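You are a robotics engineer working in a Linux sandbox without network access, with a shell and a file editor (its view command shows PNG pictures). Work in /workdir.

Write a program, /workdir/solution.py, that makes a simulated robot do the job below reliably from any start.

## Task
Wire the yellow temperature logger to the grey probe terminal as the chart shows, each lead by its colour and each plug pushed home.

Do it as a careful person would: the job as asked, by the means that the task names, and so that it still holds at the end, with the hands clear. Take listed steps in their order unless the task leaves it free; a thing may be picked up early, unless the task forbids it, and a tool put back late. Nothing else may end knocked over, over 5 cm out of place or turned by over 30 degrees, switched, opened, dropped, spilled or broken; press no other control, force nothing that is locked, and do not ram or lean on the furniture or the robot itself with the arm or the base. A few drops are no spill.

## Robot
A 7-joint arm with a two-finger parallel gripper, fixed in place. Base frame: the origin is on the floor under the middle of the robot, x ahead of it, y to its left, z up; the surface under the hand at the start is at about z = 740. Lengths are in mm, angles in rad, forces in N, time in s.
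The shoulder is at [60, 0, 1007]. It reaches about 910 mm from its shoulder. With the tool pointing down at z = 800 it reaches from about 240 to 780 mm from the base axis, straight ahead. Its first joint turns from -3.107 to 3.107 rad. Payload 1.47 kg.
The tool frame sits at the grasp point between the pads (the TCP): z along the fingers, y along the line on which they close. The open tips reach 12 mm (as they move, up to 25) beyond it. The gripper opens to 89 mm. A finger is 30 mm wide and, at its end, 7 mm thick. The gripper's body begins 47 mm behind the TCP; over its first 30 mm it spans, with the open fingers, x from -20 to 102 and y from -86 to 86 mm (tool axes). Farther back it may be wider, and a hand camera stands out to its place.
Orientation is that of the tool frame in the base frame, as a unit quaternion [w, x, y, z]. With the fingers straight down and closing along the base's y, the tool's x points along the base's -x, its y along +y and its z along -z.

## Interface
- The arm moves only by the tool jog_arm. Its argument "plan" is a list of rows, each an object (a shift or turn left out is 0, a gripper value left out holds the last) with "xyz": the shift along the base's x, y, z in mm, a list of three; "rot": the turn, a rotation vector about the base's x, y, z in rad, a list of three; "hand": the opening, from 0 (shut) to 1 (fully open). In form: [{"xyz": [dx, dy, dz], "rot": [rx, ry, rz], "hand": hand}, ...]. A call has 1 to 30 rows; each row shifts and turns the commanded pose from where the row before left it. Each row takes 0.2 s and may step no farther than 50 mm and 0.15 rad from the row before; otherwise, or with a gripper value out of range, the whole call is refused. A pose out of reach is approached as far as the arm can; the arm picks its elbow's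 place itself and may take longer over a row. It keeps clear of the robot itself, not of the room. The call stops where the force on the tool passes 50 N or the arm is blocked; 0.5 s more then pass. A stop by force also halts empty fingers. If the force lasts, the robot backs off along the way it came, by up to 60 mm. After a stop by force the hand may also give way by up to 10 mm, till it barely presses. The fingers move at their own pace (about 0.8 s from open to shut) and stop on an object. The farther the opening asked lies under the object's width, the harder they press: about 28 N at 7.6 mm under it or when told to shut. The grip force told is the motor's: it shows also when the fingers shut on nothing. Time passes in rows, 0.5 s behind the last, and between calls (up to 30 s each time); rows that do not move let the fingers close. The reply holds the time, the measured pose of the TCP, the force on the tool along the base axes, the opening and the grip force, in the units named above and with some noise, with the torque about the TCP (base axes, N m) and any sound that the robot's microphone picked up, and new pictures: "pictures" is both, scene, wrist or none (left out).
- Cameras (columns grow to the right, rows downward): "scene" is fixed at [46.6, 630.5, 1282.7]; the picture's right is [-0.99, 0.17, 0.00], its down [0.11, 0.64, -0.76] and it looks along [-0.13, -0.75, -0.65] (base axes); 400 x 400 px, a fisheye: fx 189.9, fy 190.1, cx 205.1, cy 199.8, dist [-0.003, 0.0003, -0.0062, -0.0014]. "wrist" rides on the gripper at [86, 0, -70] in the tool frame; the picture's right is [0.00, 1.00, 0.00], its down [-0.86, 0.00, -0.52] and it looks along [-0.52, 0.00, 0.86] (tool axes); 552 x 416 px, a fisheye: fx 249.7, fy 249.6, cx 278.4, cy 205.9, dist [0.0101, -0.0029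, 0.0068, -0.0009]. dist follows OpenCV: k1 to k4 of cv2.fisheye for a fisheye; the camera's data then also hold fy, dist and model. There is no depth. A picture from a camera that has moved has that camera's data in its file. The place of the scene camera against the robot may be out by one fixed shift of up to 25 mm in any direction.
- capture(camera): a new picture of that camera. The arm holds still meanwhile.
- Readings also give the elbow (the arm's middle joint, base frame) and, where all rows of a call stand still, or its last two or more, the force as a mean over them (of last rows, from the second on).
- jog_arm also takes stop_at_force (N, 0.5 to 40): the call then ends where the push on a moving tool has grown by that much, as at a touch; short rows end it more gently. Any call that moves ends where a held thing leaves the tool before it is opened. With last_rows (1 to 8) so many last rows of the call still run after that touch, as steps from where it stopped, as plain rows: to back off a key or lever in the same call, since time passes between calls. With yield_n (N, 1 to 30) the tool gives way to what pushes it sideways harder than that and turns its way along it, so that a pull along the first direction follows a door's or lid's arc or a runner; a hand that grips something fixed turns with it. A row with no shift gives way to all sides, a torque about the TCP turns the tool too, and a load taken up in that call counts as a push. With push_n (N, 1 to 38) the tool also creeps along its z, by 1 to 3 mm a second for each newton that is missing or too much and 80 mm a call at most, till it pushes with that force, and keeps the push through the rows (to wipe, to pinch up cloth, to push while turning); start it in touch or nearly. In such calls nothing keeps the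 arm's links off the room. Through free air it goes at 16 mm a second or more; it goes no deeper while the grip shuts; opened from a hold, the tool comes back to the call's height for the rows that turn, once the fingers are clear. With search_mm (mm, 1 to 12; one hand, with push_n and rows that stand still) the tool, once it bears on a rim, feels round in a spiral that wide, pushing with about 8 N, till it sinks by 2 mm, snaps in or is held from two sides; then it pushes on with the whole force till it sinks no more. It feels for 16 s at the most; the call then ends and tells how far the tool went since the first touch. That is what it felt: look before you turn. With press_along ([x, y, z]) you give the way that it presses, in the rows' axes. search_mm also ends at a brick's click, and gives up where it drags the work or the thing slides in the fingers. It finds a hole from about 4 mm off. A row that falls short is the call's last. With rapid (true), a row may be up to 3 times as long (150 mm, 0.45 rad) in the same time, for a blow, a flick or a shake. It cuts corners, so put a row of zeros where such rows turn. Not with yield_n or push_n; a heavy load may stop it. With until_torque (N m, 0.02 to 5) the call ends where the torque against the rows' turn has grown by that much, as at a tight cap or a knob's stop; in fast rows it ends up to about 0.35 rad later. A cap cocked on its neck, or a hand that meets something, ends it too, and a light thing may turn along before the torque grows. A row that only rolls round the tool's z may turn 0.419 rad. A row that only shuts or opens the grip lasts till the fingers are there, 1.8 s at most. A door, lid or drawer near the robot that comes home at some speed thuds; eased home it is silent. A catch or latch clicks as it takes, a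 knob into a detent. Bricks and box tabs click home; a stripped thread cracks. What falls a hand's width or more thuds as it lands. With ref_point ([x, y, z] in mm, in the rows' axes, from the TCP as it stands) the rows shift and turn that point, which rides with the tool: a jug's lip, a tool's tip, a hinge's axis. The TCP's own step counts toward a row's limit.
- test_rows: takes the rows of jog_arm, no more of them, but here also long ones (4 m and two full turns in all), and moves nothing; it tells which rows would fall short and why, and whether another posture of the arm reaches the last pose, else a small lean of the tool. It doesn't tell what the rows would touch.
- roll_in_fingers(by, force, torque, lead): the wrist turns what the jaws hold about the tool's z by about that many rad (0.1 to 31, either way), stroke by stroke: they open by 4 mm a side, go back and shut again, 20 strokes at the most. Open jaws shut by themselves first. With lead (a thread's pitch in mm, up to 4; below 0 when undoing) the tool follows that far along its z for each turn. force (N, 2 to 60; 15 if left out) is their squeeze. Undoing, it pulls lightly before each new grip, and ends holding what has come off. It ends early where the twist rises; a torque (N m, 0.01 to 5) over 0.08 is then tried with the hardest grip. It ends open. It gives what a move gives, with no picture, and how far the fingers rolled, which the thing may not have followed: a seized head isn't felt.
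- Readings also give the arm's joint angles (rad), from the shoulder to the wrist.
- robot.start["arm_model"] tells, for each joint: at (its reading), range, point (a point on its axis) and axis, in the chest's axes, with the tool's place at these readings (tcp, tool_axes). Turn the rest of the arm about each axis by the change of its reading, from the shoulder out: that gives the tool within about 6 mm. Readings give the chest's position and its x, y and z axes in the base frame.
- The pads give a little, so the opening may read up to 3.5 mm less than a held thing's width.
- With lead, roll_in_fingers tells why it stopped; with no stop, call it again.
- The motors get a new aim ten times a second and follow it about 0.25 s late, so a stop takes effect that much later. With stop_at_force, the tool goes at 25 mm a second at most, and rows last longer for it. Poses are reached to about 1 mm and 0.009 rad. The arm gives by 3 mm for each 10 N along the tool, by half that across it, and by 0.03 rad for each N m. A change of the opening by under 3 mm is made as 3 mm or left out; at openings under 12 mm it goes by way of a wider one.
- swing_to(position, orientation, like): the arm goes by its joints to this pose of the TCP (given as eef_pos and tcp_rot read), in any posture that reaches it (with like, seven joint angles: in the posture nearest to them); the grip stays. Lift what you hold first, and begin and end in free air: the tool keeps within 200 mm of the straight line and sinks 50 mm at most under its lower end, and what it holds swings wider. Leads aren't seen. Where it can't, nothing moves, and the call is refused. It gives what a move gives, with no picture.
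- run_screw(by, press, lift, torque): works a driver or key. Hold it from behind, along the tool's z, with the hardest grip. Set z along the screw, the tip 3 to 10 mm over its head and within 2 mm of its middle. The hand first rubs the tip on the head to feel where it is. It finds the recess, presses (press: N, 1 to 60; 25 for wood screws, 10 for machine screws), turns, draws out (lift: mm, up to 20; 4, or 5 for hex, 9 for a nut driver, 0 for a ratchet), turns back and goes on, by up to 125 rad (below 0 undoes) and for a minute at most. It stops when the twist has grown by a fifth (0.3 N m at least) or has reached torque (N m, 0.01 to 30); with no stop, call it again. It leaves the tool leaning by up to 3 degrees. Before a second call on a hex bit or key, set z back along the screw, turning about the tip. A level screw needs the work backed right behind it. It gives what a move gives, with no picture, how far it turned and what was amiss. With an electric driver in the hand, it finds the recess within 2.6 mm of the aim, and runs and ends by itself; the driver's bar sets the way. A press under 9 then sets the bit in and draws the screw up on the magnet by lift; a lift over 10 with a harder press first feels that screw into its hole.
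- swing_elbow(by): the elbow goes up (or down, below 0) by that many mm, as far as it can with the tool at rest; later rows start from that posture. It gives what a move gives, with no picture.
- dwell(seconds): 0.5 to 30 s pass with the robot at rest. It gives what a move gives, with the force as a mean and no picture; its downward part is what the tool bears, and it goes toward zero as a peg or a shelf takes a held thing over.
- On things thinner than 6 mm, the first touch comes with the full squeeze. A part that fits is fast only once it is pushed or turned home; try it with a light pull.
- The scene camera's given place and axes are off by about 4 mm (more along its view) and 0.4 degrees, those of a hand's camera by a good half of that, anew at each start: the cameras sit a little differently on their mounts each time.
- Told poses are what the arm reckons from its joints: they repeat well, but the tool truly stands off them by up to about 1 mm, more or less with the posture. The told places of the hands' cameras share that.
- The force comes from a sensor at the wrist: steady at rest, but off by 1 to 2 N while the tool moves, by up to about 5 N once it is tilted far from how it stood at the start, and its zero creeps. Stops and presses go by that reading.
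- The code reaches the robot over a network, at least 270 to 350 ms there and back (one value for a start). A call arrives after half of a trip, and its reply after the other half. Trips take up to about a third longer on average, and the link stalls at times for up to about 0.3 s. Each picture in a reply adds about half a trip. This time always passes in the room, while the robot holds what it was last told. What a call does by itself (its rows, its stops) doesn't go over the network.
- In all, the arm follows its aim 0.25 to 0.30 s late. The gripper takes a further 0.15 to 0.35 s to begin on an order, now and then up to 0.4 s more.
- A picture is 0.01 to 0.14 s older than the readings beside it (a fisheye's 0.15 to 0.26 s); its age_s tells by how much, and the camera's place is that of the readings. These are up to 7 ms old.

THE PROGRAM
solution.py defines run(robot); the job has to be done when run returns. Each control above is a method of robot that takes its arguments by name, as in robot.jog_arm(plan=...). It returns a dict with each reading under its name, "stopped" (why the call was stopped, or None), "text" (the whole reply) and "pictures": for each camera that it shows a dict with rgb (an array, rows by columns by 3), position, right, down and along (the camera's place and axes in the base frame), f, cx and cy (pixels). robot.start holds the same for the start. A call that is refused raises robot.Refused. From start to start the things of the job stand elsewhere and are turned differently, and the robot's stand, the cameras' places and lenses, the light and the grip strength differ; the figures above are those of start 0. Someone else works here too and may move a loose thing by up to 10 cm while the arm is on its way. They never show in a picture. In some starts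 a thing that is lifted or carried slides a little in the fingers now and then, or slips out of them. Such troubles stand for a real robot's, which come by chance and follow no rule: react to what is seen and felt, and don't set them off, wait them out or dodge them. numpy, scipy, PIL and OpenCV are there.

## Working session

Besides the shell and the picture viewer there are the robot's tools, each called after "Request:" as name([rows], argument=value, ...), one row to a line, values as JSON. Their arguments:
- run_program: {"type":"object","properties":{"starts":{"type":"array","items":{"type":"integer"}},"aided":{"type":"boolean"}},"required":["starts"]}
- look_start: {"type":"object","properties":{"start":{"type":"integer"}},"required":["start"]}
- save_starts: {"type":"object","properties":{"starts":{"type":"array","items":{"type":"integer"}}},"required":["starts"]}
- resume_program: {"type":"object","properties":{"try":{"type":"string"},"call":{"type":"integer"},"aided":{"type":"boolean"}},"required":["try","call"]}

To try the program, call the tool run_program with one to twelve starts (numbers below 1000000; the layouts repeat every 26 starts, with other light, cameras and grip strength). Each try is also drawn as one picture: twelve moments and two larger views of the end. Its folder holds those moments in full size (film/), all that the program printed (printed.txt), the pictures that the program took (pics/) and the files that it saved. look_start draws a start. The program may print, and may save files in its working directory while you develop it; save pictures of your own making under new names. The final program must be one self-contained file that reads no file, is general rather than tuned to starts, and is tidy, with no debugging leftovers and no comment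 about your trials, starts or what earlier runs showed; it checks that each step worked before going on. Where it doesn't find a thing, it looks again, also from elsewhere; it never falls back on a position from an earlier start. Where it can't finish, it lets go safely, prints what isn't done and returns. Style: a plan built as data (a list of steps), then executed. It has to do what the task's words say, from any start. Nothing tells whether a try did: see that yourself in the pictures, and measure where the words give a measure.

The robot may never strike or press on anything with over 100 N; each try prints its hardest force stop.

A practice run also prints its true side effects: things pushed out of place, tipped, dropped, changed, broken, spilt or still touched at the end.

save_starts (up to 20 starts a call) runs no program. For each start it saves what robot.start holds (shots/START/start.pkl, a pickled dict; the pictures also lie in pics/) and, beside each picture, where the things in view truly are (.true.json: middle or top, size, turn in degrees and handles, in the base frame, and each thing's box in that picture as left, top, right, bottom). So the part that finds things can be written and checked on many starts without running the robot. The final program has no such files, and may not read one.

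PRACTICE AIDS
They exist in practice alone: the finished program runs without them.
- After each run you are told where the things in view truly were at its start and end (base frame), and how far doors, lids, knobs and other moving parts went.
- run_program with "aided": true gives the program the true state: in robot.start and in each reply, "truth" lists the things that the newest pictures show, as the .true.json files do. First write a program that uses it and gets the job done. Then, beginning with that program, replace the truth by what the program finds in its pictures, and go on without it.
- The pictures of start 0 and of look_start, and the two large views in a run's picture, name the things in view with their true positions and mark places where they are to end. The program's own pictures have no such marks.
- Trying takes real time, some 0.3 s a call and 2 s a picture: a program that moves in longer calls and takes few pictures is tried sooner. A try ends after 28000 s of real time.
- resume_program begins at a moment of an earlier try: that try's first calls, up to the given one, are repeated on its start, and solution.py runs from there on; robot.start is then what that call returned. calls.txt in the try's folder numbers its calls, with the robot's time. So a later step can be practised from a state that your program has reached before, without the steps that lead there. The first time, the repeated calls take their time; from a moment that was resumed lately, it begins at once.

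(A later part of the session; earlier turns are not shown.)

```bash
cd /workdir && cat src/60_job.py && cat dev.py && cat lg.sh && cat build.py
```

```text
# ---------------------------------------------------------------- the job

LOOK_HEIGHT, CARRY_HEIGHT = 135.0, 75.0


class Job:
    """The steps of the plan. Each raises Trouble unless it has seen or felt that it worked."""

    def __init__(self, robot):
        self.arm = Arm(robot)
        self.scene = Scene()
        self.views = []
        self.side = np.sign(self.arm.pose[3] - bearing(self.arm.pose))
        self.start_view = View(robot.start["pictures"]["wrist"])
        self.chart = None
        self.setbacks = []

    # ------------------------------------------------------------ looking

    def look_back(self, position, lean, toward):
        """A picture with the camera on the robot's side of the hand, which looks outward."""
        around = np.clip(self.side * (toward - bearing(position)) + np.pi, 2.0, 2.45)
        self.arm.go(leaning(position, bearing(position) + self.side * around, lean, toward))
        self.views.append(self.arm.look())
        return self.views[-1]

    def look_down(self, place, yaw):
        """A picture from over a place on the table, painted into the map."""
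        yaw = bearing(place) + np.clip(wrap(yaw - bearing(place)), -2.6, 2.6)
        position = np.append(place[:2], self.scene.table.z + LOOK_HEIGHT) - 75 * heading(yaw)
        poses = [np.array([*position, yaw, pitch, 0.0]) for pitch in (0.3, 0.1, 0.5)]
        self.arm.go(next(filter(reachable, poses), poses[0]), opening=FULL_OPENING)
        if self.arm.opening < FULL_OPENING - 3:
            self.arm.grip(FULL_OPENING)
        view = self.arm.look()
        self.scene.table.paint(view, hand_solids(self.arm.pose, self.arm.opening) + self.scene.solids())
        return view

    def survey(self, spots):
        """Paint the map anew from these spots, given to the right and in front of the logger."""
        table = self.scene.table
        places = [table.point(*spot) for spot in spots]
        if np.linalg.norm(places[0] - self.arm.pose[:3]) > np.linalg.norm(places[-1] - self.arm.pose[:3]):
            places.reverse()
        return [self.look_down(place, table.frame.yaw) for place in places]

    def fit_boxes(self):
        """Place the sockets and the camera's mount by all pictures so far."""
        boxes = self.scene.boxes
        for window in (14, 5, 3):
            sightings = [(view, name, index, sight_socket(view, boxes[name], index, window))
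                         for view in self.views for name in boxes for index in range(6)]
            sightings = [sighting for sighting in sightings if sighting[3] is not None]
            if len({sighting[1:3] for sighting in sightings}) < 12:
                raise Trouble("not all twelve sockets were seen")
            mount, error = adjust(boxes, sightings)
            for view in self.views:
                view.remount(mount)
        if error > 0.6:
            raise Trouble("the pictures disagree about the sockets")
        self.arm.mount = mount

    # ------------------------------------------------------------ steps

    def find_logger(self, attempt):
        near = None if attempt else spot_logger(self.start_view)
        for turn in (0.0, -0.7, 0.7, -1.4, 1.4):
            if near is None:
                near = spot_logger(self.look_back(SHOULDER + 380 * heading(turn) + 40 * UP, 0.1, turn))
        if near is None:
            raise Trouble("nothing yellow is in view")
        for short, z in ((230, 960), (150, 900)):
            view = self.look_back(np.append(near[:2], z) - short * heading(bearing(near)), 0.25, bearing(near))
            near = spot_logger(view)
            if near is None:
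                break
            logger = find_socket_row(view, near, yellow=True)
            if logger is not None:
                self.scene.boxes["logger"] = logger
                return
        raise Trouble("the logger's sockets were not found")

    def find_terminal(self, attempt):
        boxes = self.scene.boxes
        logger, front, above = boxes["logger"], 70 + 25 * attempt, 115 + 10 * attempt
        self.views = self.views[-1:]
        self.look_back(logger.world(0, front, above), 0.35, logger.yaw)
        view = self.look_back(logger.world(270, front, above), 0.35, logger.yaw)
        terminal = find_socket_row(view, logger.world(300, 0), yellow=False)
        if terminal is None:
            raise Trouble("the terminal's sockets were not found")
        boxes["terminal"] = terminal
        self.fit_boxes()

    def read_wiring(self, attempt):
        logger, terminal = self.scene.boxes["logger"], self.scene.boxes["terminal"]
        clearing = logger.world(120, 190, 200)
        self.arm.go(np.array([*clearing, self.arm.pose[3], 0, 0])) if attempt else None
        view = self.look_back(logger.world((200, 130, 250)[attempt % 3], 10, 285), 0.55, logger.yaw)
        self.arm.go(np.array([*clearing, self.arm.pose[3], 0, 0]), np.array([*clearing, logger.yaw, 0, 0]))
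        colours, words, _ = read_chart(view, logger, terminal)
        self.arm.go(np.array([*terminal.world(-15 * attempt, 60, 95), terminal.yaw, 0.3, 0]))
        sockets, likeness = match_words(words, read_labels(self.arm.look(), terminal))
        if np.any(likeness.argmax(axis=1) != sockets) or likeness[range(6), sockets].min() < 0.45:
            raise Trouble("the chart's words do not match the terminal's labels")
        self.scene.ends = [End(colour, box, index) for channel, (colour, socket) in enumerate(zip(colours, sockets))
                           for box, index in (("logger", channel), ("terminal", socket))]

    def map_table(self, attempt):
        logger = self.scene.boxes["logger"]
        self.scene.table = table = Table(logger, logger.middle[2] - SOCKET_HEIGHT)
        self.views += self.survey(SURVEY)
        self.fit_boxes()
        room = table.room_without()
        spots = [table.point(right, front) for right in range(-100, 400, 10) for front in range(130, 260, 10)]
        spot = spots[np.argmax(table.read(room, np.array(spots)))]
        pose = fingertips_at(spot, logger.yaw, 0.0, FINGER_HALF_WIDTH, 0.0)
        self.arm.go(shifted(pose, 90 * UP), opening=2 * PLUG_RADIUS)
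        self.arm.go(shifted(pose, 12 * UP), step=20)
        touched = not self.arm.move(shifted(pose, -8 * UP), step=0.8, stop_at_force=2.5)
        height = self.arm.pose[2] - FINGER_TIP
        self.rise()
        if not touched or abs(height - table.z) > 7:
            raise Trouble("the table was not felt where it should be")
        table.z = height

    def wire_one_end(self, attempt):
        """Bring one more plug home, drawing plugs clear by their cords where none can be taken."""
        for _ in range(6):
            grasp = self.choose_grasp()
            try:
                if grasp.end is None:
                    self.tug(grasp)
                    continue
                self.pick(grasp)
                self.carry(grasp)
                self.insert(grasp)
                grasp.end.home = True
                return
            except Trouble:
                self.setbacks.append(grasp.pose)
                self.set_down(grasp)
                raise
            finally:
                self.rise()
                self.scene.table.forget()
        raise Trouble("no plug came free")

    # ------------------------------------------------------------ choosing

    def choose_grasp(self):
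        """The best grasp, confirmed by a picture from straight above it."""
        scene = self.scene
        colours = {end.colour for end in scene.open_ends()}
        plugs = {}
        for spots in (SURVEY, WIDER_SURVEY):
            if sum(plug.score > 1 for found in plugs.values() for plug in found) < len(scene.open_ends()):
                self.survey(spots)
                plugs = {colour: scene.free_plugs(colour) for colour in colours}
        looked = []
        for _ in range(8):
            grasp = self.best_grasp(plugs)
            if any(np.linalg.norm((grasp.pose - pose)[:2]) < 25 for pose in looked):
                return grasp
            looked.append(grasp.pose)
            colour = grasp.plug.colour
            self.look_down(grasp.pose[:3] + 4 * heading(grasp.pose[3]), grasp.pose[3])
            plugs[colour] = scene.free_plugs(colour)
        raise Trouble("no plug stands up to a closer look")

    def best_grasp(self, plugs):
        def failures(grasp):
            return sum(np.linalg.norm((grasp.pose - pose)[:2]) < 12 for pose in self.setbacks)

        direct = [grasp for found in plugs.values() for grasp in self.scene.plug_grasps(found)]
        grasps = [grasp for grasp in direct if grasp.clutter < 15 and failures(grasp) < 2]
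        if not grasps:
            grasps = [grasp for found in plugs.values() for plug in found for grasp in self.scene.cord_grasps(plug)]
        if not grasps + direct:
            raise Trouble("no loose plug is in reach")
        return min(grasps or direct, key=lambda grasp: grasp.cost + 200 * failures(grasp))

    # ------------------------------------------------------------ handling

    def rise(self):
        height = self.scene.table.z + LOOK_HEIGHT - self.arm.pose[2]
        if height > 5:
            self.arm.move(shifted(self.arm.pose, min(height, 25) * UP), shifted(self.arm.pose, height * UP), step=25)

    def lower_onto(self, grasp, beyond):
        """Set the open fingers down at a grasp; they may meet the table, but nothing higher."""
        arm = self.arm
        arm.go(np.array([*grasp.pose[:2], arm.pose[2], *grasp.pose[3:]]), opening=grasp.opening)
        arm.go(shifted(grasp.pose, 60 * UP), step=20)
        arm.go(shifted(grasp.pose, 24 * UP), step=15)
        if not arm.move(shifted(grasp.pose, 6 * UP), step=3, stop_at_force=3):
            raise Trouble("the fingers came down on something")
        if not arm.move(shifted(grasp.pose, -beyond * UP), step=1, stop_at_force=2.5):
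            if arm.pose[2] > grasp.pose[2] + 2.5:
                raise Trouble("the fingers came down on a cord")
            arm.move(shifted(arm.pose, 0.6 * UP))

    def pick(self, grasp):
        self.lower_onto(grasp, 0.0)
        self.arm.grip(0.0)
        if abs(self.arm.opening - 2 * PLUG_RADIUS) > 2.5:
            raise Trouble(f"the fingers closed to {self.arm.opening} mm, not on a plug alone")

    def tug(self, grasp):
        arm = self.arm
        self.lower_onto(grasp, 2.0)
        arm.grip(0.0)
        if not 1 < arm.opening < 4 * CORD_RADIUS:
            raise Trouble(f"the fingers closed to {arm.opening} mm, not on a cord")
        arm.move(shifted(arm.pose, 20 * UP), grasp.drag_to, step=5, stop_at_force=5)
        arm.grip(20.0)

    def carry(self, grasp):
        """Draw the plug out backward, lift it and bring it in front of its socket."""
        arm, logger = self.arm, self.scene.boxes["logger"]
        pitch = grasp.pose[4]
        lifted = shifted(grasp.pose, 6 * UP)
        drawn = shifted(lifted, -20 * heading(grasp.pose[3]))
        raised = shifted(drawn, (CARRY_HEIGHT - PLUG_RADIUS - 6) * UP)
        outside = shifted(raised, -max(80 - logger.local(raised[:3])[1], 0) * logger.inward)
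        staging = shifted(self.scene.seat(grasp.end, pitch, 100), (CARRY_HEIGHT - SOCKET_HEIGHT) * UP)
        arm.go(lifted, drawn, raised, outside, staging, step=20, turn=0.12, stop_at_force=8)
        if arm.opening < 2 * PLUG_RADIUS - 2.5:
            raise Trouble("the plug slipped out")
        self.check_hold(grasp, arm.look())

    def check_hold(self, grasp, view):
        pass

    def insert(self, grasp):
        arm, scene, end = self.arm, self.scene, grasp.end
        pitch, inward, socket = grasp.pose[4], scene.boxes[end.box].inward, scene.socket(end)

        def gap():
            return (scene.seat(end, pitch, 0) - arm.pose)[:3] @ inward

        arm.go(shifted(scene.seat(end, pitch, PIN + 10), (CARRY_HEIGHT - SOCKET_HEIGHT) * UP), step=20)
        for offset in (0, 3, -3):
            arm.go(shifted(scene.seat(end, pitch, PIN + 8), offset * UP), step=10)
            arm.move(shifted(scene.seat(end, pitch, 3), offset * UP), step=1.2, stop_at_force=3)
            if gap() > 9:
                arm.press(inward, socket, 9, rows=2, search_mm=5)
            if gap() < 9:
                break
        else:
            raise Trouble("the pin did not find the socket")
        arm.sounds = ""
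        arm.press(inward, socket, 18, yield_n=1)
        width = arm.opening
        arm.grip(width + 8)
        if "snap" not in arm.sounds:
            self.push_from_behind(end, width)

    def push_from_behind(self, end, width):
        """Press a started plug home with the fingers forked over its boot."""
        arm, box, socket = self.arm, self.scene.boxes[end.box], self.scene.socket(end)
        poses = [fingertips_at(socket, box.yaw, pitch, -PLUG_BODY - 13, 5 + 2 * FINGER_HALF_WIDTH * np.sin(pitch))
                 for pitch in PITCHES]
        pose = next((pose for pose in poses if reachable(shifted(pose, 18 * box.inward))), poses[-1])
        arm.go(pose, step=8, turn=0.08)
        arm.grip(0.62 * width)
        for force in (22, 27, 32, 38, 38):
            arm.press(box.inward, socket - (PLUG_BODY + 4) * box.inward, force, yield_n=1)
            if "snap" in arm.sounds:
                break
        arm.move(shifted(arm.pose, -8 * box.inward), step=4)
        arm.grip(width + 8)
        if "snap" not in arm.sounds:
            raise Trouble("the plug did not snap home")

    def set_down(self, grasp):
        """Lay what the fingers hold back where it came from, and open them."""
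        arm = self.arm
        if arm.reply["grip_force"] > 10 and arm.opening > 2 and arm.pose[2] > grasp.pose[2] + 10:
            height = grasp.pose[2] + CARRY_HEIGHT
            clear = shifted(arm.pose, -30 * heading(arm.pose[3]))
            back = shifted(grasp.pose, -20 * heading(grasp.pose[3]))
            arm.move(clear, np.array([*clear[:2], height, *clear[3:]]), shifted(back, CARRY_HEIGHT * UP),
                     shifted(back, 5 * UP), step=10, stop_at_force=8)
        arm.grip(max(grasp.opening, arm.opening + 6))


SURVEY = [(-190, 60), (0, 95), (190, 95), (390, 90)]
WIDER_SURVEY = [(-200, -30), (-150, 230), (100, 230), (350, 230), (470, 20)]


def run(robot):
    job = Job(robot)
    plan = [("find the logger", job.find_logger, 3),
            ("find the probe terminal", job.find_terminal, 3),
            ("read the chart", job.read_wiring, 3),
            ("map the table", job.map_table, 2),
            *[(f"plug in end {number} of 12", job.wire_one_end, 6) for number in range(1, 13)]]
    for name, step, attempts in plan:
        for attempt in range(attempts):
            try:
                step(attempt)
                break
            except (Trouble, robot.Refused) as trouble:
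                print(f"{name}: {trouble}")
        else:
            print(f"Not done: {name}")
            break
"""Development wrapper: logs calls and maps to files."""
import sys; sys.path.insert(0,'/workdir')
import core as c, dbg, numpy as np, cv2, pickle, time, traceback, functools
np.set_printoptions(suppress=True,precision=1,linewidth=250)
LOG=None; N=[0]; STATE={}; T0=time.time()
def log(*a):
    global LOG
    if LOG is None: LOG=open('log.txt','w')
    print(*a,file=LOG,flush=True)
class Spy:
    def __init__(s,r): s.r=r; s.start=r.start; s.Refused=r.Refused; s.n=0; s.pics=[]; s.truth=None
    def jog_arm(s,plan,**k):
        r=s.r.jog_arm(plan=plan,**k); s.n+=1; s.last=r
        j=STATE.get('job'); b=j and j.scene.boxes.get('logger')
        loc=b.local(r['eef_pos']) if b else np.array(r['eef_pos'])
        extra=' '.join(f'{a}={np.round(v,1)}' for a,v in k.items() if a not in('press_along','ref_point'))
        log(f'   #{s.n} t={r["clock"]:.0f} rows={len(plan)} {extra} -> {loc} w={r["grip_width"]} j3={r["joint angles"][2]:.1f} j6={r["joint angles"][5]:.2f} F={np.array(r.get("mean force",r["wrist_force"]))}',('HEARD '+str(r['heard'])) if 'heard' in r else '',('STOP '+str(r['stopped'])[:70]) if r['stopped'] else '',r.get('the tool went since the first touch',''))
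        return r
    def capture(s,camera):
        r=s.r.capture(camera=camera); s.n+=1; s.truth=r.get('truth'); j=STATE['job']
        s.pics.append(dict(n=s.n,pic=r['pictures'][camera],truth=s.truth,pose=j.arm.pose.copy(),opening=j.arm.opening,where=STATE.get('where')))
        log(f'   #{s.n} picture {len(s.pics)-1}')
        return r
def wrapm(name,after=None):
    f=getattr(c.Job,name,None)
    if f is None: return
    @functools.wraps(f)
    def g(self,*a,**k):
        STATE['job']=self; old=STATE.get('where'); STATE['where']=name
        log(f'{name} real={time.time()-T0:.0f}',*[desc(self,x) for x in a])
        try: r=f(self,*a,**k)
        except c.Trouble as e: log(f'!! {name}: {e}'); raise
        finally: STATE['where']=old
        if after: after(self,r,*a)
        return r
    setattr(c.Job,name,g)
def desc(job,x):
    if isinstance(x,c.Grasp):
        l=job.scene.boxes['logger']
        return f'[{x.plug.colour} at {l.local(x.pose[:3])[:2]} yaw {c.wrap(x.pose[3]-l.yaw):.2f} pitch {x.pose[4]} open {x.opening:.1f} clutter {x.clutter:.0f} score {x.plug.score:.2f} cost {x.cost:.0f} -> '+(f'{x.end.box}{x.end.index}]' if x.end else f'tug {l.local(x.drag_to[:3])[:2]}]')
    return x if isinstance(x,(int,float,c.End)) else ''
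def drawmap(job,g):
    tb=job.scene.table; im=dbg.draw(tb,[p for k in {e.colour for e in job.scene.open_ends()} for p in job.scene.free_plugs(k)] if STATE.get('slow') else [g.plug])
    for s in c.hand_solids(g.pose,g.opening)[:2]:
        cv2.polylines(im,[cv2.convexHull(np.array([dbg.cell(tb,p) for p in s],np.int32))],True,(0,255,255),1)
    if g.drag_to is not None: cv2.arrowedLine(im,dbg.cell(tb,g.pose[:3]),dbg.cell(tb,g.drag_to[:3]),(0,255,255),1)
    cv2.putText(im,f'{N[0]} #{STATE["spy"].n} {desc(job,g)}',(10,60),0,.5,(255,255,255)); cv2.imwrite(f'map{N[0]:02d}.png',im[40:540]); N[0]+=1
    STATE.setdefault('snaps',[]).append(pickle.dumps(dict(n=STATE['spy'].n,boxes=job.scene.boxes,ends=job.scene.ends,z=tb.z,frame=tb.frame,mount=job.arm.mount,grasp=g,npics=len(STATE['spy'].pics))))
    tr=STATE['spy'].truth
    if tr and g.end:
        t=min([t for t in tr if 'plug' in t['name']],key=lambda t:np.linalg.norm(np.array(t['centre'])-g.plug.place),default=None)
        if t: d=g.plug.place-t['centre']; log('   truth',t['name'],'along %.1f across %.1f z %.1f yaw %.1f tilt %s'%(d@c.heading(g.plug.yaw)+2.5,d@c.heading(g.plug.yaw+np.pi/2),d[2],(np.degrees(g.plug.yaw)-t['yaw'])%180-90,t.get('tilt')),'table',round(tb.z-t['foot_top_z'][0],1))
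def held(job,r,g,v):
    tr=STATE['spy'].truth
    if tr:
        p=job.arm.pose; ex=p[:3]-(c.fingertips_at(np.zeros(3),p[3],g.pose[4],c.GRIP_AHEAD,c.GRIP_BELOW)[:3])
        t=min([t for t in tr if 'plug' in t['name']],key=lambda t:np.linalg.norm(np.array(t['centre'])-ex),default=None)
        if t: d=t['centre']-ex; log('   held',t['name'],'along %.1f across %.1f z %.1f yaw %.1f tilt %s'%(d@c.heading(p[3])-2.5,d@c.heading(p[3]+np.pi/2),d[2],(t['yaw']-np.degrees(p[3]))%180-90,t.get('tilt')))
for n in 'find_logger find_terminal read_wiring map_table wire_one_end pick tug carry insert push_from_behind set_down inspect'.split(): wrapm(n)
wrapm('choose_grasp',drawmap); wrapm('check_hold',held)
def run(robot,body=None):
    spy=STATE['spy']=Spy(robot)
    try: (body or c.run)(spy)
    except Exception: log(traceback.format_exc()); print(traceback.format_exc()[-600:])
    j=STATE['job']
    print('HOME',sum(e.home for e in j.scene.ends),'sim',round(spy.last['clock']),'real',round(time.time()-T0),'calls',spy.n,'maps',N[0])
    pickle.dump(dict(pics=spy.pics,snaps=STATE.get('snaps')),open('log.pkl','wb'))
cut -c1-210 "$@" | sed -e 's/stopped in row/row/; s/: the force on the tool changed by as much as was as.*/ force/; s/stop_at_force/saf/; s/rows=/r/; s/End(colour=//; s/  */ /g'
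import glob
open('/workdir/core.py','w').write(''.join(open(f).read() for f in sorted(glob.glob('/workdir/src/*.py'))).rstrip()+'\n')
```

```bash
cd /workdir && cat src/40_table.py src/50_grasp.py
```

```text
# ---------------------------------------------------------------- leads on the table

SHADED = 0.82


def opponents(channels, lightness):
    """Red against green, green against blue, and lightness with the given weight."""
    return channels @ np.float32([[1, 0, lightness], [-1, 1, lightness], [0, -1, 0]])


def dot(a, b):
    return np.einsum("...i,...i", a, b)


def separate_colours(rgb, seen):
    """Each pixel's share of each lead colour, and whether it shows the bare table top."""
    rgb = blur(rgb, 0.6) + 8
    usual = np.median(rgb[seen], axis=0)
    bare = seen & (np.linalg.norm(opponents(np.log(rgb / usual), 0.12), axis=-1) < 0.16)
    for _ in range(2):
        weight = cv2.erode(bare.astype(np.float32), disc(1))[..., None]
        ground = (blur(rgb * weight, 8) + 1e-3 * usual) / (blur(weight, 8)[..., None] + 1e-3)
        change = opponents(np.log(rgb / ground), 0.3)
        bare = seen & (np.linalg.norm(change, axis=-1) < 0.13)
    drift = opponents(blur(rgb / ground - 1, 1.0), 0.5)
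    shares, fits = [], []
    for nominal in PALETTE.values():
        ratio = (np.float32(nominal) + 8) * ground[..., :2].mean(axis=-1, keepdims=True) / (WOOD + 8) / ground
        pure, way = opponents(np.log(ratio), 0.3), opponents(SHADED * ratio - 1, 0.5)
        share = dot(change, pure) / dot(pure, pure)
        purity = np.clip(cv2.dilate(share, disc(3)) / 0.7, 0, 1)
        shares.append(share)
        fits.append(purity * (dot(drift, way) / np.sqrt(dot(way, way)) + blur(share, 1.0) * np.sqrt(dot(pure, pure))))
    winners = np.array(fits) == np.max(fits, axis=0)
    share = (np.array(shares) * winners).sum(axis=0)
    level = np.clip(cv2.dilate(blur(share, 1.0), disc(3)), 0.65, 1.1)
    share = np.clip(2 * share / level - 0.5, 0, 1) * seen
    return share * winners, seen & (share < 0.4)


@dataclass
class Plug:
    """A plug that lies on the table: the middle of its body, where its pin points, and its cord."""
    colour: str
    place: np.ndarray
    yaw: float
    score: float
    cord: np.ndarray = None


def zone(along, across):
    return np.array(list(itertools.product(along, across)), float)


BODY_ZONE = zone(np.linspace(-12, 12, 7), [-5, -2, 2, 5])
BOOT_ZONE = zone([-16, -19, -22], [-1.5, 1.5])
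SIDE_ZONES = [zone(np.linspace(-12, 12, 5), [9.5 * side]) for side in (1, -1)]
SHOULDER_ZONE = zone([-17, -20], [-7, 7])
FRONT_ZONE = zone([16.5, 19], [-6, -4, 4, 6])
BEYOND_ZONE = zone([31, 36, 41], [-2, 2])


def placed(zone_points, place, yaw):
    """A zone's points in the base frame, for one or many places and headings."""
    cos, sin = np.cos(yaw)[..., None], np.sin(yaw)[..., None]
    along, across = zone_points.T
    return np.asarray(place)[..., None, :2] + np.stack([along * cos - across * sin, along * sin + across * cos], -1)


class Table:
    """A map of the table top, a millimetre to the cell, painted from pictures."""
    LEFT, BACK, WIDTH, DEPTH = -420, -170, 1020, 570

    def __init__(self, frame, z):
        self.frame, self.z = frame, z
        self.shares = np.zeros((len(COLOURS), self.DEPTH, self.WIDTH), np.float32)
        self.bare = np.zeros((self.DEPTH, self.WIDTH), np.float32)
        self.painted = np.zeros(self.bare.shape, bool)
        self.open_top = np.zeros(self.bare.shape, np.uint8)
        self.forget()

    def forget(self):
        """Let newer pictures paint over everything."""
        self.seen_from = np.full(self.bare.shape, np.inf)

    def point(self, right, front, height=0.0):
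        return np.append(self.frame.world(right, front)[:2], self.z + height)

    def paint(self, view, solids):
        right, front = self.frame.local(view.position)[:2].astype(int) - [self.LEFT, self.BACK]
        window = np.s_[max(front - 320, 0):front + 320, max(right - 320, 0):right + 320]
        points = grid(self.point(self.LEFT, self.BACK, PLUG_RADIUS - 1), self.frame.right, -self.frame.inward,
                      np.arange(self.WIDTH)[window[1]], np.arange(self.DEPTH)[window[0]])
        offset = points - view.position
        slant = np.linalg.norm(offset[..., :2], axis=-1) / -offset[..., 2]
        seen = (view.sample(points, view.unhidden(solids)) > 0.99) & (slant < 1.5)
        shares, bare = separate_colours(view.sample(points), seen)
        coarseness = np.linalg.norm(offset, axis=-1) * (1 + slant ** 2)
        better = seen & (coarseness < self.seen_from[window])
        self.seen_from[window][better] = coarseness[better]
        self.shares[(slice(None), *window)][:, better] = shares[:, better]
        self.bare[window][better] = bare[better]
        self.painted[window] |= better
        self.open_top = self.find_open_top()

    def cells(self, points):
        """Row and column of points given by their x and y in the base frame."""
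        axes = np.array([-self.frame.inward[:2], self.frame.right[:2]])
        return (points[..., :2] - self.frame.middle[:2]) @ axes.T - [self.BACK, self.LEFT]

    def read(self, layer, points):
        return ndimage.map_coordinates(layer, np.moveaxis(self.cells(points), -1, 0), order=1)

    def covers(self, point):
        """Whether a point is over the open top, well inside its edges."""
        return self.read(self.open_top, placed(zone([-20, 20], [-20, 20]), point, np.array(0.0))).all()

    def room_without(self, plug=None):
        """Each cell's distance from the nearest thing, leaving out one plug and its cord."""
        free = cv2.medianBlur(self.bare.astype(np.uint8), 3)
        if plug is not None:
            line = np.vstack([(plug.place + 27 * heading(plug.yaw))[:2], plug.cord])
            line = self.cells(line)[:, ::-1].round().astype(np.int32)
            cv2.polylines(free, [line], False, 1, 9)
            cv2.polylines(free, [line[:2]], False, 1, 19)
        return cv2.distanceTransform(free * self.open_top, cv2.DIST_L2, 3)

    def buried(self, plug):
        """How many points of a plug's cord lie under other leads."""
        own = self.shares[COLOURS.index(plug.colour)]
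        return np.sum(self.read(self.shares.max(axis=0) - own, plug.cord) > 0.5)

    def find_open_top(self):
        """Mask of the table top without the bulky things that stand on it."""
        bare = cv2.morphologyEx(self.bare.astype(np.uint8), cv2.MORPH_OPEN, disc(12))
        top = cv2.fillConvexPoly(np.zeros_like(bare), cv2.convexHull(cv2.findNonZero(bare)), 1)
        crowded = cv2.blur(((self.bare < 0.5) & self.painted).astype(np.float32), (45, 45)) > 0.7
        return cv2.erode(top, disc(3)) * (cv2.dilate(crowded * cv2.erode(top, disc(25)), disc(30)) == 0)

    def likeness(self, layer, place, yaw):
        """How much the colour layer looks like a plug at these places and headings."""
        def mean(points):
            return self.read(layer, placed(points, place, yaw)).mean(axis=-1)

        sides = [mean(side) for side in SIDE_ZONES]
        return (mean(BODY_ZONE) + 0.35 * mean(BOOT_ZONE) - 0.3 * mean(SHOULDER_ZONE) - 0.45 * mean(FRONT_ZONE)
                - 0.15 * mean(BEYOND_ZONE) - 0.4 * np.minimum(*sides) - 0.15 * np.maximum(*sides))

    def trace(self, layer, plug):
        """The cord behind a plug as points 5 mm apart, as far as it can be followed."""
        paths = plug.place[None, None, :2] - np.array([14.0, 19.0, 24.0])[:, None] * heading(plug.yaw)[:2]
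        yaws, scores = np.array([plug.yaw + np.pi]), np.zeros(1)
        turns = np.linspace(-0.45, 0.45, 9)
        best_score, best = 0.0, paths[0]
        for _ in range(50):
            new_yaws = (yaws[:, None] + turns).ravel()
            ends = np.repeat(paths[:, -1], len(turns), axis=0) + 5 * np.column_stack([np.cos(new_yaws), np.sin(new_yaws)])
            middle, left, right = self.read(layer, placed(zone([0], [0, 5, -5]), ends, new_yaws)).T
            gains = middle - 0.6 * np.minimum(left, right) - 0.4
            totals = (scores[:, None] - 3 * turns ** 2).ravel() + gains
            keep = np.argsort(-totals)[:40]
            paths = np.concatenate([paths[keep // len(turns)], ends[keep, None]], axis=1)
            yaws, scores = new_yaws[keep], totals[keep]
            if scores[0] > best_score:
                best_score, best = scores[0], paths[0]
            elif scores[0] < best_score - 2.5:
                break
        return best

    def plugs(self, colour):
        """The plugs of a colour, the likeliest first."""
        own = self.shares[COLOURS.index(colour)]
        others = self.shares.max(axis=0) - own
        layer = blur(own + 0.55 * others, 0.8)
        covered = cv2.morphologyEx(own, cv2.MORPH_CLOSE, disc(4)) * cv2.dilate(others, disc(1))
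        filled = blur(np.maximum(own, 0.85 * covered), 0.8)
        rows, columns = np.nonzero(((cv2.blur(filled, (9, 9)) > 0.75) * self.open_top)[::2, ::2])
        if not len(rows):
            return []
        places = np.array([self.point(self.LEFT + 2 * c, self.BACK + 2 * r, PLUG_RADIUS) for r, c in zip(rows, columns)])
        yaws = np.linspace(-np.pi, np.pi, 40, endpoint=False)
        scores = self.likeness(filled, places[:, None], yaws[None])
        found = []
        while scores.max() > 0.7 and len(found) < 6:
            index = np.argmax(scores.max(axis=1))
            facing = [self.refine(filled, colour, places[index], yaws[np.argmax(scores[index])] + turn)
                      for turn in (0, np.pi)]
            for plug in facing:
                plug.cord = self.trace(layer, plug)
                plug.score += 0.03 * min(len(plug.cord) - 13, 0)
            plug = max(facing, key=lambda plug: plug.score)
            offset = (places - plug.place) @ np.array([heading(plug.yaw), heading(plug.yaw + np.pi / 2)]).T
            scores[(np.abs(offset) < [20, 10]).all(axis=1)] = 0
            scores[index] = 0
            found.append(plug)
        return sorted((plug for plug in found if plug.score > 0.85), key=lambda plug: -plug.score)

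    def refine(self, layer, colour, place, yaw):
        for size in (1.5, 0.5):
            changes = block([-2, -2, -0.12], [2, 2, 0.12], 5) * size
            scores = self.likeness(layer, place[:2] + changes[:, :2], yaw + changes[:, 2])
            weights = np.exp((scores - scores.max()) / 0.01)
            change = weights @ changes / weights.sum()
            place, yaw = place + [*change[:2], 0], yaw + change[2]
        return Plug(colour, place, wrap(yaw), float(scores.max()))


# ---------------------------------------------------------------- planning grasps

PITCHES = (0.0, 0.2, 0.38, 0.5)
GRIP_AHEAD, GRIP_BELOW = PLUG_BODY / 2 - 3, PLUG_RADIUS - 1.3


@dataclass
class End:
    """One end of a lead: the socket that is to take it, and whether it sits there."""
    colour: str
    box: str
    index: int
    home: bool = False


@dataclass
class Grasp:
    pose: np.ndarray
    opening: float
    clutter: float
    cost: float = 0.0
    plug: Plug = None
    end: End = None
    drag_to: np.ndarray = None


class Scene:
    """What is known of the boxes, the wiring and the table, and where the hand fits among them."""

    def __init__(self):
        self.boxes, self.ends, self.table = {}, [], None

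    def open_ends(self, colour=None):
        return [end for end in self.ends if not end.home and colour in (None, end.colour)]

    def socket(self, end):
        return self.boxes[end.box].socket(end.index)

    def seat(self, end, pitch, gap):
        """The pose that holds a plug in line with its socket, its body a gap short of the face."""
        box = self.boxes[end.box]
        return fingertips_at(self.socket(end) - (gap + PLUG_BODY / 2) * box.inward, box.yaw, pitch, GRIP_AHEAD, GRIP_BELOW)

    def solids(self):
        """Both housings and the plugs that stand out of them."""
        solids = [solid for box in self.boxes.values() for solid in box.solids()]
        for end in self.ends:
            if end.home:
                box = self.boxes[end.box]
                solids.append(self.socket(end) + block([-9, 0, -9], [9, 40, 9], 2) @ [box.right, -box.inward, UP])
        return solids

    def admits(self, pose, opening):
        """Whether the hand can come straight down to a pose."""
        if not reachable(pose):
            return False
        points = np.concatenate(hand_solids(pose, opening) + [camera_solid(pose)])
        low = points[points[:, 2] < self.table.z + SOCKET_HEIGHT + 12]
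        for end in self.ends:
            right, front, _ = self.boxes[end.box].local(low - self.socket(end) + self.boxes[end.box].middle).T
            if end.home and np.any((np.abs(right) < 11) & (front > 0) & (front < 50)):
                return False
        return all(box.clearance(points).min() > 3 for box in self.boxes.values())

    def straddle(self, place, yaw, ahead, half_width):
        """How to set the fingers down beside a thing: sideways shift, opening, and the area of clutter under them."""
        along = np.arange(ahead - 2 * FINGER_HALF_WIDTH - 1, ahead + 1.5)
        across = half_width + np.arange(2.5, 15.0)
        gaps, clutter = [], 0.0
        for side in (1, -1):
            taken = 1 - self.table.read(self.table.bare, placed(zone(along, side * across), place, np.array(yaw)))
            taken = taken.reshape(len(along), -1).sum(axis=0)
            gap = min((5.5, 4.5, 3.5, 2.5, 1.5), key=lambda gap: taken[across < half_width + gap + 9].sum() - gap)
            gaps.append(gap)
            clutter += taken[across < half_width + gap + 8].sum()
        return (gaps[0] - gaps[1]) / 2 * heading(yaw + np.pi / 2), 2 * half_width + sum(gaps), clutter

    def plug_grasp(self, plug, end):
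        """A grasp of the plug that also suits its socket, or None."""
        shift, opening, clutter = self.straddle(plug.place, plug.yaw, GRIP_AHEAD, PLUG_RADIUS)
        own = self.table.shares[COLOURS.index(plug.colour)]
        clutter += np.sum(self.table.read(self.table.shares.max(axis=0) - own,
                                          placed(zone(range(-12, 13), range(-5, 6)), plug.place, np.array(plug.yaw))))
        for pitch in PITCHES:
            pose = fingertips_at(plug.place + shift, plug.yaw, pitch, GRIP_AHEAD, GRIP_BELOW)
            if reachable(self.seat(end, pitch, -3)) and self.admits(pose, opening):
                return Grasp(pose, opening, clutter, plug=plug, end=end)
        return None

    def free_plugs(self, colour):
        return self.table.plugs(colour)[:len(self.open_ends(colour))]

    def plug_grasps(self, plugs):
        """Grasps for the loose plugs of one colour. Cheap ones lie on top, or where wired leads will hang."""
        grasps = []
        logger = self.boxes["logger"]
        plugs = sorted(plugs, key=lambda plug: logger.local(plug.place)[0])
        for plug, end in itertools.product(plugs, self.open_ends(plugs[0].colour) if plugs else []):
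            grasp = self.plug_grasp(plug, end)
            if grasp is None:
                continue
            right, front, _ = logger.local(plug.place)
            under_leads = -3 * logger.pitch < right < logger.local(self.boxes["terminal"].socket(5))[0] + 20
            grasp.cost = (front if under_leads else 250) + 5 * grasp.clutter + 500 * max(1.2 - plug.score, 0)
            if len(self.open_ends(plug.colour)) == 1:
                grasp.cost -= 1000
            for twin in plugs:
                grasp.cost += 10 * self.table.buried(twin)
                if twin is not plug:
                    grasp.cost += 2 * max(np.linalg.norm(twin.place - self.socket(end)) - 330, 0)
                    grasp.cost += 100 * ((plug is plugs[0]) != (end.box == "logger"))
            grasps.append(grasp)
        return grasps

    def cord_grasps(self, plug):
        """Ways to draw a plug by its cord to a roomier place."""
        room = self.table.room_without(plug)
        grasps = []
        for i in range(6, min(len(plug.cord) - 3, 36), 2):
            place, chord = np.append(plug.cord[i], self.table.z), plug.cord[i - 3] - plug.cord[i + 3]
            yaw = np.arctan2(chord[1], chord[0])
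            shift, opening, clutter = self.straddle(place, yaw, FINGER_HALF_WIDTH, 5.0)
            poses = [fingertips_at(place + shift, yaw, pitch, FINGER_HALF_WIDTH, 0.0) for pitch in PITCHES[:2]]
            pose = next((pose for pose in poses if self.admits(pose, opening)), None)
            if pose is None:
                continue
            for turn, length in itertools.product(np.linspace(-1.2, 1.2, 7), (40, 70, 100, 140)):
                drag_to = shifted(pose, 20 * UP - length * heading(yaw + turn)) + [0, 0, 0, 0.7 * turn, 0, 0]
                trailing = plug.place.copy()
                for hand in np.linspace(place, place - length * heading(yaw + turn), 8):
                    trail = (trailing - hand) * [1, 1, 0]
                    trailing -= trail * max(1 - (5 * i + PLUG_BODY / 2) / np.linalg.norm(trail), 0)
                new_yaw = np.arctan2(trail[1], trail[0])
                space = self.table.read(room, placed(zone([-16, -3, 10], [0]), trailing, np.array(new_yaw))).min()
                cost = 3 * clutter - 5 * min(space, 32) + 0.15 * length + 1.5 * i + 8 * abs(turn) + 60 * pose[4]
                grasps.append(Grasp(pose, opening, clutter, cost, Plug(plug.colour, trailing, new_yaw, 0), drag_to=drag_to))
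        for grasp in sorted(grasps, key=lambda grasp: grasp.cost):
            after = fingertips_at(grasp.plug.place, grasp.plug.yaw, 0.2, GRIP_AHEAD, GRIP_BELOW)
            if self.table.covers(grasp.drag_to) and self.admits(grasp.drag_to, 20) and self.admits(after, 40):
                return [grasp]
        return []
```

```bash
cd /workdir && cat src/20_boxes.py src/25_chart.py; cat dbg.py rl.py ds.py mont.py; ls runs; ls runs/017_start113 runs/017_start113/*/ | head -80; cat solution.py
```

```text
# ---------------------------------------------------------------- boxes and sockets

@dataclass
class Box:
    """A row of six sockets: its middle, the heading into the box and the spacing."""
    middle: np.ndarray
    yaw: float
    pitch: float

    @property
    def inward(self):
        return heading(self.yaw)

    @property
    def right(self):
        return heading(self.yaw - np.pi / 2)

    @property
    def scale(self):
        return self.pitch / SOCKET_PITCH

    def socket(self, index):
        return self.middle + (index - 2.5) * self.pitch * self.right

    def local(self, points):
        """Coordinates to the right of, in front of and above the middle of the row."""
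        return (np.asarray(points) - self.middle) @ np.array([self.right, -self.inward, UP]).T

    def world(self, right, front, above=0.0):
        return self.middle + right * self.right - front * self.inward + above * UP

    @property
    def bounds(self):
        half = 2.5 * self.pitch + BOX_END
        return np.array([[-half, -BOX_DEPTH, -SOCKET_HEIGHT], [half, 0.0, BOX_HEIGHT - SOCKET_HEIGHT]])

    def solids(self):
        """The housing, in short slices so that each looks convex through the fisheye."""
        low, high = self.bounds
        edges = np.linspace(low[0], high[0], 7)
        axes = np.array([self.right, -self.inward, UP])
        return [self.middle + block([a, *low[1:]], [b, *high[1:]], 2) @ axes for a, b in zip(edges, edges[1:])]

    def clearance(self, points):
        """Distance of the points from the housing."""
        low, high = self.bounds
        local = self.local(points)
        return np.linalg.norm(np.maximum(np.maximum(low - local, local - high), 0), axis=-1)


def yellowness(rgb):
    lifted = rgb + 10
    return (lifted[..., :2].min(axis=-1) - lifted[..., 2]) / lifted[..., :2].max(axis=-1)


def spot_logger(view):
    """Rough place of the most yellow thing within reach, or None."""
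    scores = blur(yellowness(blur(view.rgb, 1.2)), 4)
    pixel, score = peak(scores)
    place = view.at_height(pixel, ROUGH_TABLE_Z + SOCKET_HEIGHT)
    return place if score > 0.42 and 300 < radius(place) < 1000 else None


def find_socket_row(view, near, yellow):
    """The best row of six evenly spaced bright discs around `near`, on a yellow or a plain face."""
    steps = np.arange(-260.0, 261.0)
    points = grid(near, heading(0), heading(np.pi / 2), steps, steps)
    flat = view.sample(points)
    blue = cv2.morphologyEx(blur(flat[..., 2], 0.8), cv2.MORPH_CLOSE, disc(4))
    around = blur(blue, 8)
    discs = (blur(blue, 3.5) - around) / (around + 20)
    soft = blur(discs, 3)
    spots = np.argwhere((soft == ndimage.maximum_filter(soft, 13)) & (soft > 0.02))
    first, last = np.nonzero(np.triu(np.abs(cdist(spots, spots) / (5 * SOCKET_PITCH) - 1) < 0.18))
    rows, columns = np.linspace(spots[first], spots[last], 11).round().astype(int).T
    combs = discs[rows, columns]
    scores = np.sort(combs[:, ::2])[:, :2].mean(axis=1) - combs[:, 1::2].max(axis=1)
    scores *= (np.median(yellowness(blur(flat, 4))[rows, columns][:, 1::2], axis=1) > 0.3) == yellow
    if scores.max(initial=0) < (0.25 if yellow else 0.04):
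        return None
    best = points[rows, columns][np.argmax(scores), [0, -1]]
    middle, span = best.mean(axis=0), best[1] - best[0]
    yaw = np.arctan2(span[0], -span[1])
    if heading(yaw) @ (middle - view.position) < 0:
        yaw = wrap(yaw + np.pi)
    return Box(middle, yaw, np.linalg.norm(span) / 5)


def sight_socket(view, box, index, window):
    """Pixel of an empty socket within `window` of where the box has it, or None."""
    step = 0.4
    half = np.arange(-27, 28) * step
    distance = np.hypot(half[None], half[:, None]) / box.scale
    template = np.select([distance < 2.3, distance < 7.8, distance < 9.3], [0.0, 1.0, 0.0], 0.3).astype(np.float32)
    sight = box.socket(index) - view.position
    grain = 0.9 * np.linalg.norm(sight) / view.focal[0] / step
    facing = sight @ box.inward / np.linalg.norm(sight)
    if facing < 0.25:
        return None
    template = cv2.GaussianBlur(template, (0, 0), sigmaX=grain, sigmaY=grain / facing)
    reach = int(window / step)
    steps = np.arange(-27 - reach, 28 + reach) * step
    patch = view.sample(grid(box.socket(index), box.right, -UP, steps, steps))
    scores = cv2.matchTemplate(patch[..., 1:].mean(axis=2), template, cv2.TM_CCOEFF_NORMED)
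    place, score = peak(scores)
    if score < 0.7 or np.abs(place - reach).max() >= reach - 1:
        return None
    right, down = (place - reach) * step
    return view.project(box.socket(index) + right * box.right - down * UP)


def adjust(boxes, sightings):
    """Fit the boxes and the camera's mount to sightings (view, box name, socket index, pixel)."""
    names = list(boxes)
    views = list({id(s[0]): s[0] for s in sightings}.values())
    spread = np.array([2.5] * 3 + [0.005] * 3)

    def apply(values):
        for view in views:
            view.remount(values[:6] * spread)
        for name, part in zip(names, values[6:].reshape(-1, 5)):
            boxes[name] = Box(part[:3].copy(), part[3], part[4])

    def misfit(values):
        apply(values)
        errors = np.array([view.project(boxes[name].socket(index)) - pixel for view, name, index, pixel in sightings])
        priors = [[(box.middle[2] - ROUGH_TABLE_Z - SOCKET_HEIGHT) / 10, (box.pitch - SOCKET_PITCH) / 1.5]
                  for box in boxes.values()]
        return np.concatenate([errors.ravel() / 0.8, values[:6], np.ravel(priors)])

    first = np.concatenate([np.zeros(6)] + [[*boxes[n].middle, boxes[n].yaw, boxes[n].pitch] for n in names])
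    fit = least_squares(misfit, first, loss="soft_l1", x_scale="jac")
    errors = misfit(fit.x)[:2 * len(sightings)] * 0.8
    return fit.x[:6] * spread, float(np.sqrt(np.mean(errors ** 2)))


# ---------------------------------------------------------------- chart

ROW_PITCH, BAR_WIDTH, BAR_HEIGHT = 32.5, 178, 22


def ink(rgb, size):
    """How much darker than the paper around it each pixel is."""
    darkest = blur(rgb.min(axis=2), 0.5)
    paper = blur(cv2.morphologyEx(darkest, cv2.MORPH_CLOSE, np.ones((size, size), np.uint8)), 3)
    return np.clip(1 - darkest / (paper + 1), 0, 1)


def word_shape(patch):
    """A word cut to its outline and brought to a common size and contrast."""
    strong = patch > 0.5 * np.percentile(patch, 98)
    bands, _ = ndimage.label(strong.sum(axis=1) > 0.15 * strong.sum(axis=1).max())
    rows = np.nonzero(bands == bands[np.argmax(blur(strong.sum(axis=1).astype(float), 3))])[0]
    columns = np.nonzero(strong[rows].sum(axis=0) > 1)[0]
    if len(rows) < 4 or len(columns) < 8:
        raise Trouble("a word cannot be made out")
    shape = blur(cv2.resize(patch[rows[0]:rows[-1] + 1, columns[0]:columns[-1] + 1], (96, 16)), 1.5)
    return (shape - shape.mean()) / shape.std()


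def read_chart(view, logger, terminal):
    """The colour and the word's shape in each row of the chart that leans behind the boxes."""
    rows = np.arange(round(6 * ROW_PITCH))
    comb = np.zeros((len(rows), BAR_WIDTH + 24), np.float32)
    comb[np.abs(rows % ROW_PITCH - ROW_PITCH / 2) < BAR_HEIGHT / 2, 12:-12] = 1
    middle = (logger.middle + terminal.middle) / 2 + 100 * UP
    tries = []
    for behind, turn in itertools.product(range(130, 251, 10), np.linspace(-0.15, 0.15, 7)):
        up_slope = np.cos(0.55) * UP + np.sin(0.55) * heading(logger.yaw + turn)
        flat = view.sample(grid(middle + behind * logger.inward, heading(logger.yaw + turn - np.pi / 2), -up_slope,
                                np.arange(-280, 380), np.arange(-200, 180)))
        scores = cv2.matchTemplate(ink(flat, 31), comb, cv2.TM_CCOEFF_NORMED)[:, :-170]
        tries.append((*peak(scores), flat))
    place, score, flat = max(tries, key=lambda attempt: attempt[1])
    if score < 0.5:
        raise Trouble("the chart is not in view")
    left, top = place.round().astype(int) + [12, 0]
    tones, words = [], []
    for row in range(6):
        line = round(top + (row + 0.5) * ROW_PITCH)
        paper = np.percentile(flat[line - 10:line + 10, left + BAR_WIDTH + 5:left + BAR_WIDTH + 100], 85, axis=(0, 1))
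        tones.append(np.median(flat[line - 5:line + 6, left + 8:left + 30], axis=(0, 1)) / paper)
        words.append(word_shape(ink(flat, 15)[line - 14:line + 15, left + BAR_WIDTH + 9:left + BAR_WIDTH + 163]))
    named = np.array(list(PALETTE.values())) / PALETTE["white"]
    return [COLOURS[i] for i in linear_sum_assignment(cdist(tones, named))[1]], words, score


def read_labels(view, box):
    """The shapes of the words on the box's top, one over each socket."""
    step = 0.4
    flat = view.sample(grid(box.world(0, 0, BOX_HEIGHT - SOCKET_HEIGHT - 2), box.right, box.inward,
                            np.arange(-4 * box.pitch, 4 * box.pitch, step), np.arange(42, -12, -step)))
    words = ink(flat, 15)
    cuts = (np.arange(1, 8) * box.pitch / step).astype(int)
    strokes = np.abs(np.diff(words[:, cuts[0]:cuts[-1]])).mean(axis=1)
    line = 40 + np.argmax(blur(strokes, 4)[40:-40])
    blank = blur(flat[line - 8:line + 9].min(axis=(0, 2)), 2.5).ravel()
    cuts = [cut - 12 + np.argmax(blank[cut - 12:cut + 12]) for cut in cuts]
    return [word_shape(words[line - 18:line + 19, a:b]) for a, b in zip(cuts, cuts[1:])]


def match_words(words, labels):
    """For each word of the chart the socket whose label reads the same."""
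    likeness = np.array([[np.mean(word * label) for label in labels] for word in words])
    rows, sockets = linear_sum_assignment(-likeness)
    return sockets, likeness


import numpy as np, cv2
import core as c
COL=np.array([(255,90,0),(255,255,255),(0,200,0),(0,0,255),(0,150,255),(0,0,0)],float)
def cell(tb,p):
    p=np.asarray(p); l=tb.frame.local(np.append(p[:2],0)); return (int(round(l[0]-tb.LEFT)),int(round(l[1]-tb.BACK)))
def draw(tb,plugs=()):
    im=np.where(tb.bare[...,None]>0.5,140.,90.)*np.array([1,1,1.]); im[tb.bare<.5]=(140,70,140)
    for s,k in zip(tb.shares,COL): im=im*(1-s[...,None])+s[...,None]*k
    im=im.astype(np.uint8).copy()
    for p in plugs:
        a=cell(tb,p.place); cv2.line(im,a,cell(tb,p.place+30*c.heading(p.yaw)),(255,255,0),1); cv2.circle(im,a,2,(255,0,255),-1)
        cv2.putText(im,'%d'%(p.score*100),(a[0]+8,a[1]),0,.4,(0,255,255))
        if p.cord is not None:
            for q in p.cord[::2]: cv2.circle(im,cell(tb,q),1,(255,0,255),-1)
    return im
from tl import *
import core as c, dbg
np.set_printoptions(suppress=True,precision=1,linewidth=200)
def rl(run):
    d=pickle.load(open(glob.glob(f'runs/{run}*/log.pkl')[0],'rb')); S=[pickle.loads(s) for s in d['snaps'] or []]
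    V=[]
    for p in d['pics']:
        v=c.View(p['pic'],S[-1]['mount'] if S else np.zeros(6)); v.__dict__.update({k:p[k] for k in('n','truth','pose','opening','where')}); V.append(v)
    return V,S
def bgr(v,t=None):
    im=np.ascontiguousarray(v.rgb[...,::-1].astype(np.uint8)); cv2.putText(im,f'#{v.n}' if t is None else t,(2,14),0,.5,(255,255,255)); return im
from tl import *
import core as c
np.set_printoptions(suppress=True,precision=2,linewidth=200)
DS=sorted(glob.glob('runs/01[456]_start*/log.pkl'),key=lambda f:int(f.split('start')[1].split('/')[0]))
def num(f): return int(f.split('start')[1].split('/')[0])
def load(n):
    f=[f for f in DS if num(f)==n][0]; d=pickle.load(open(f,'rb'))
    V=[c.View(l['pic']) for l in d['log']]
    for v,l in zip(V,d['log']): v.tag=l['tag']; v.opening=l['opening']; v.pose=l['pose']; v.joints=l['joints']
    T={}
    for t in [t for l in d['log'] for t in (l['truth'] or [])]+d['start']['truth']:
        T[(t['name'],round(t['centre'][0]/5),round(t['centre'][1]/5))]=t
    return V,list(T.values())
if __name__=='__main__':
  for n in (111,125,120,123,126,121,128,114):
    V,T=load(n)
    print(n,[(v.tag[:3],round(c.radius(v.pose)),round(v.joints[2],1),round(v.joints[5],2),round(float(c.posture(v.pose)[1]),2)) for v in V])
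  print([t for t in T if 'plug' in t['name']][0])
BA=pickle.load(open('ba.pkl','rb'))
def loadc(n):
    V,T=load(n); m,l,t,tz=BA[n]
    for v in V: v.remount(m)
    return V,[x for x in T if 'plug' in x['name']],l,t,tz
import sys, cv2, numpy as np
def mont(files,out,cols=2,scale=1.0):
    ims=[cv2.imread(f) if isinstance(f,str) else f for f in files]
    ims=[cv2.resize(i,None,fx=scale,fy=scale,interpolation=cv2.INTER_CUBIC) for i in ims]
    h=max(i.shape[0] for i in ims); w=max(i.shape[1] for i in ims)
    rows=(len(ims)+cols-1)//cols
    M=np.zeros((rows*h,cols*w,3),np.uint8)
    for k,i in enumerate(ims):
        M[k//cols*h:k//cols*h+i.shape[0],k%cols*w:k%cols*w+i.shape[1]]=i
    cv2.imwrite(out,M)
if __name__=='__main__':
    mont(sys.argv[4:],sys.argv[1],int(sys.argv[2]),float(sys.argv[3]))
002_start1
004_start5
005_start5
006_start5
007_start5
008_start5
009_start5
010_start5
011_start0
011_start12
011_start15
011_start4
011_start7
011_start9
013_start0
013_start9
014_start104
014_start105
014_start106
014_start107
014_start108
014_start109
014_start110
014_start111
014_start112
014_start113
014_start114
014_start115
015_start116
015_start117
015_start118
015_start119
015_start120
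015_start121
015_start122
015_start123
015_start124
015_start125
015_start126
015_start127
016_start128
016_start129
017_start104
017_start109
017_start112
017_start113
018_start113
runs/017_start113:
calls.txt
film.png
log.txt
map00.png
map01.png
map02.png
map03.png
map04.png
map05.png
map06.png
map07.png
map08.png
map09.png
map10.png
map11.png
map12.png
map13.png
map14.png
map15.png
map16.png
map17.png
map18.png
map19.png
map20.png
map21.png
map22.png
map23.png
map24.png
map25.png
map26.png
map27.png
map28.png
map29.png
map30.png
map31.png
printed.txt
solution.py
import sys; sys.path.insert(0,'/workdir')
import dev, core as c, numpy as np, time
def body(robot):
    job=c.Job(robot); job.find_logger(0); job.find_terminal(0); arm=job.arm; R=robot.r
    l=job.scene.boxes['logger']
    def st(tag,r):
        arm.note(r); w=arm.pose[:3]-247*c.attitude(arm.pose).apply(c.UP); e=np.array(r['elbow'])
        print(tag,'t',r['clock'],'tcp',l.local(arm.pose[:3]),'rot',np.round(arm.pose[3:]-[l.yaw,0,0],2).tolist(),'elbow',l.local(e),'off %.0f'%((e-c.SHOULDER)@c.heading(c.bearing(w)+np.pi/2)),np.round(r['joint angles'],2).tolist(),r['stopped'])
    def swing(pose):
        b=c.bearing(pose); q=np.roll(c.attitude(pose).as_quat(),1)
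        return R.swing_to(position=pose[:3].tolist(),orientation=q.tolist(),like=[b,0.1,0,2.0,0,0.8,b-pose[3]])
    st('s',arm.reply)
    st('swing',swing(np.array([*l.world(120,190,200),l.yaw,0,0])))
    for u in (-190,0,190,390,0,390,-190):
        st('swing',swing(np.array([*l.world(u,165,90),l.yaw,0.3,0])))
    for u in (0,190,390,0,390,-190,390):
        arm.move(np.array([*l.world(u,165,90),l.yaw,0.3,0])); st('jog',arm.reply)
        r=R.swing_elbow(by=200); st('  elbow',r)
    print(r['text'])
    for p in (0.0,0.15):
      for u in (-190,390,-190,390):
        arm.move(np.array([*l.world(u,165,90),l.yaw,p,0])); st('jog',arm.reply)
    r=R.jog_arm(plan=[{}]*2,push_n=2,yield_n=1); print(r['text'])
def run(robot): dev.run(robot,body)ls: cannot access 'runs/017_start113/*/': No such file or directory
```

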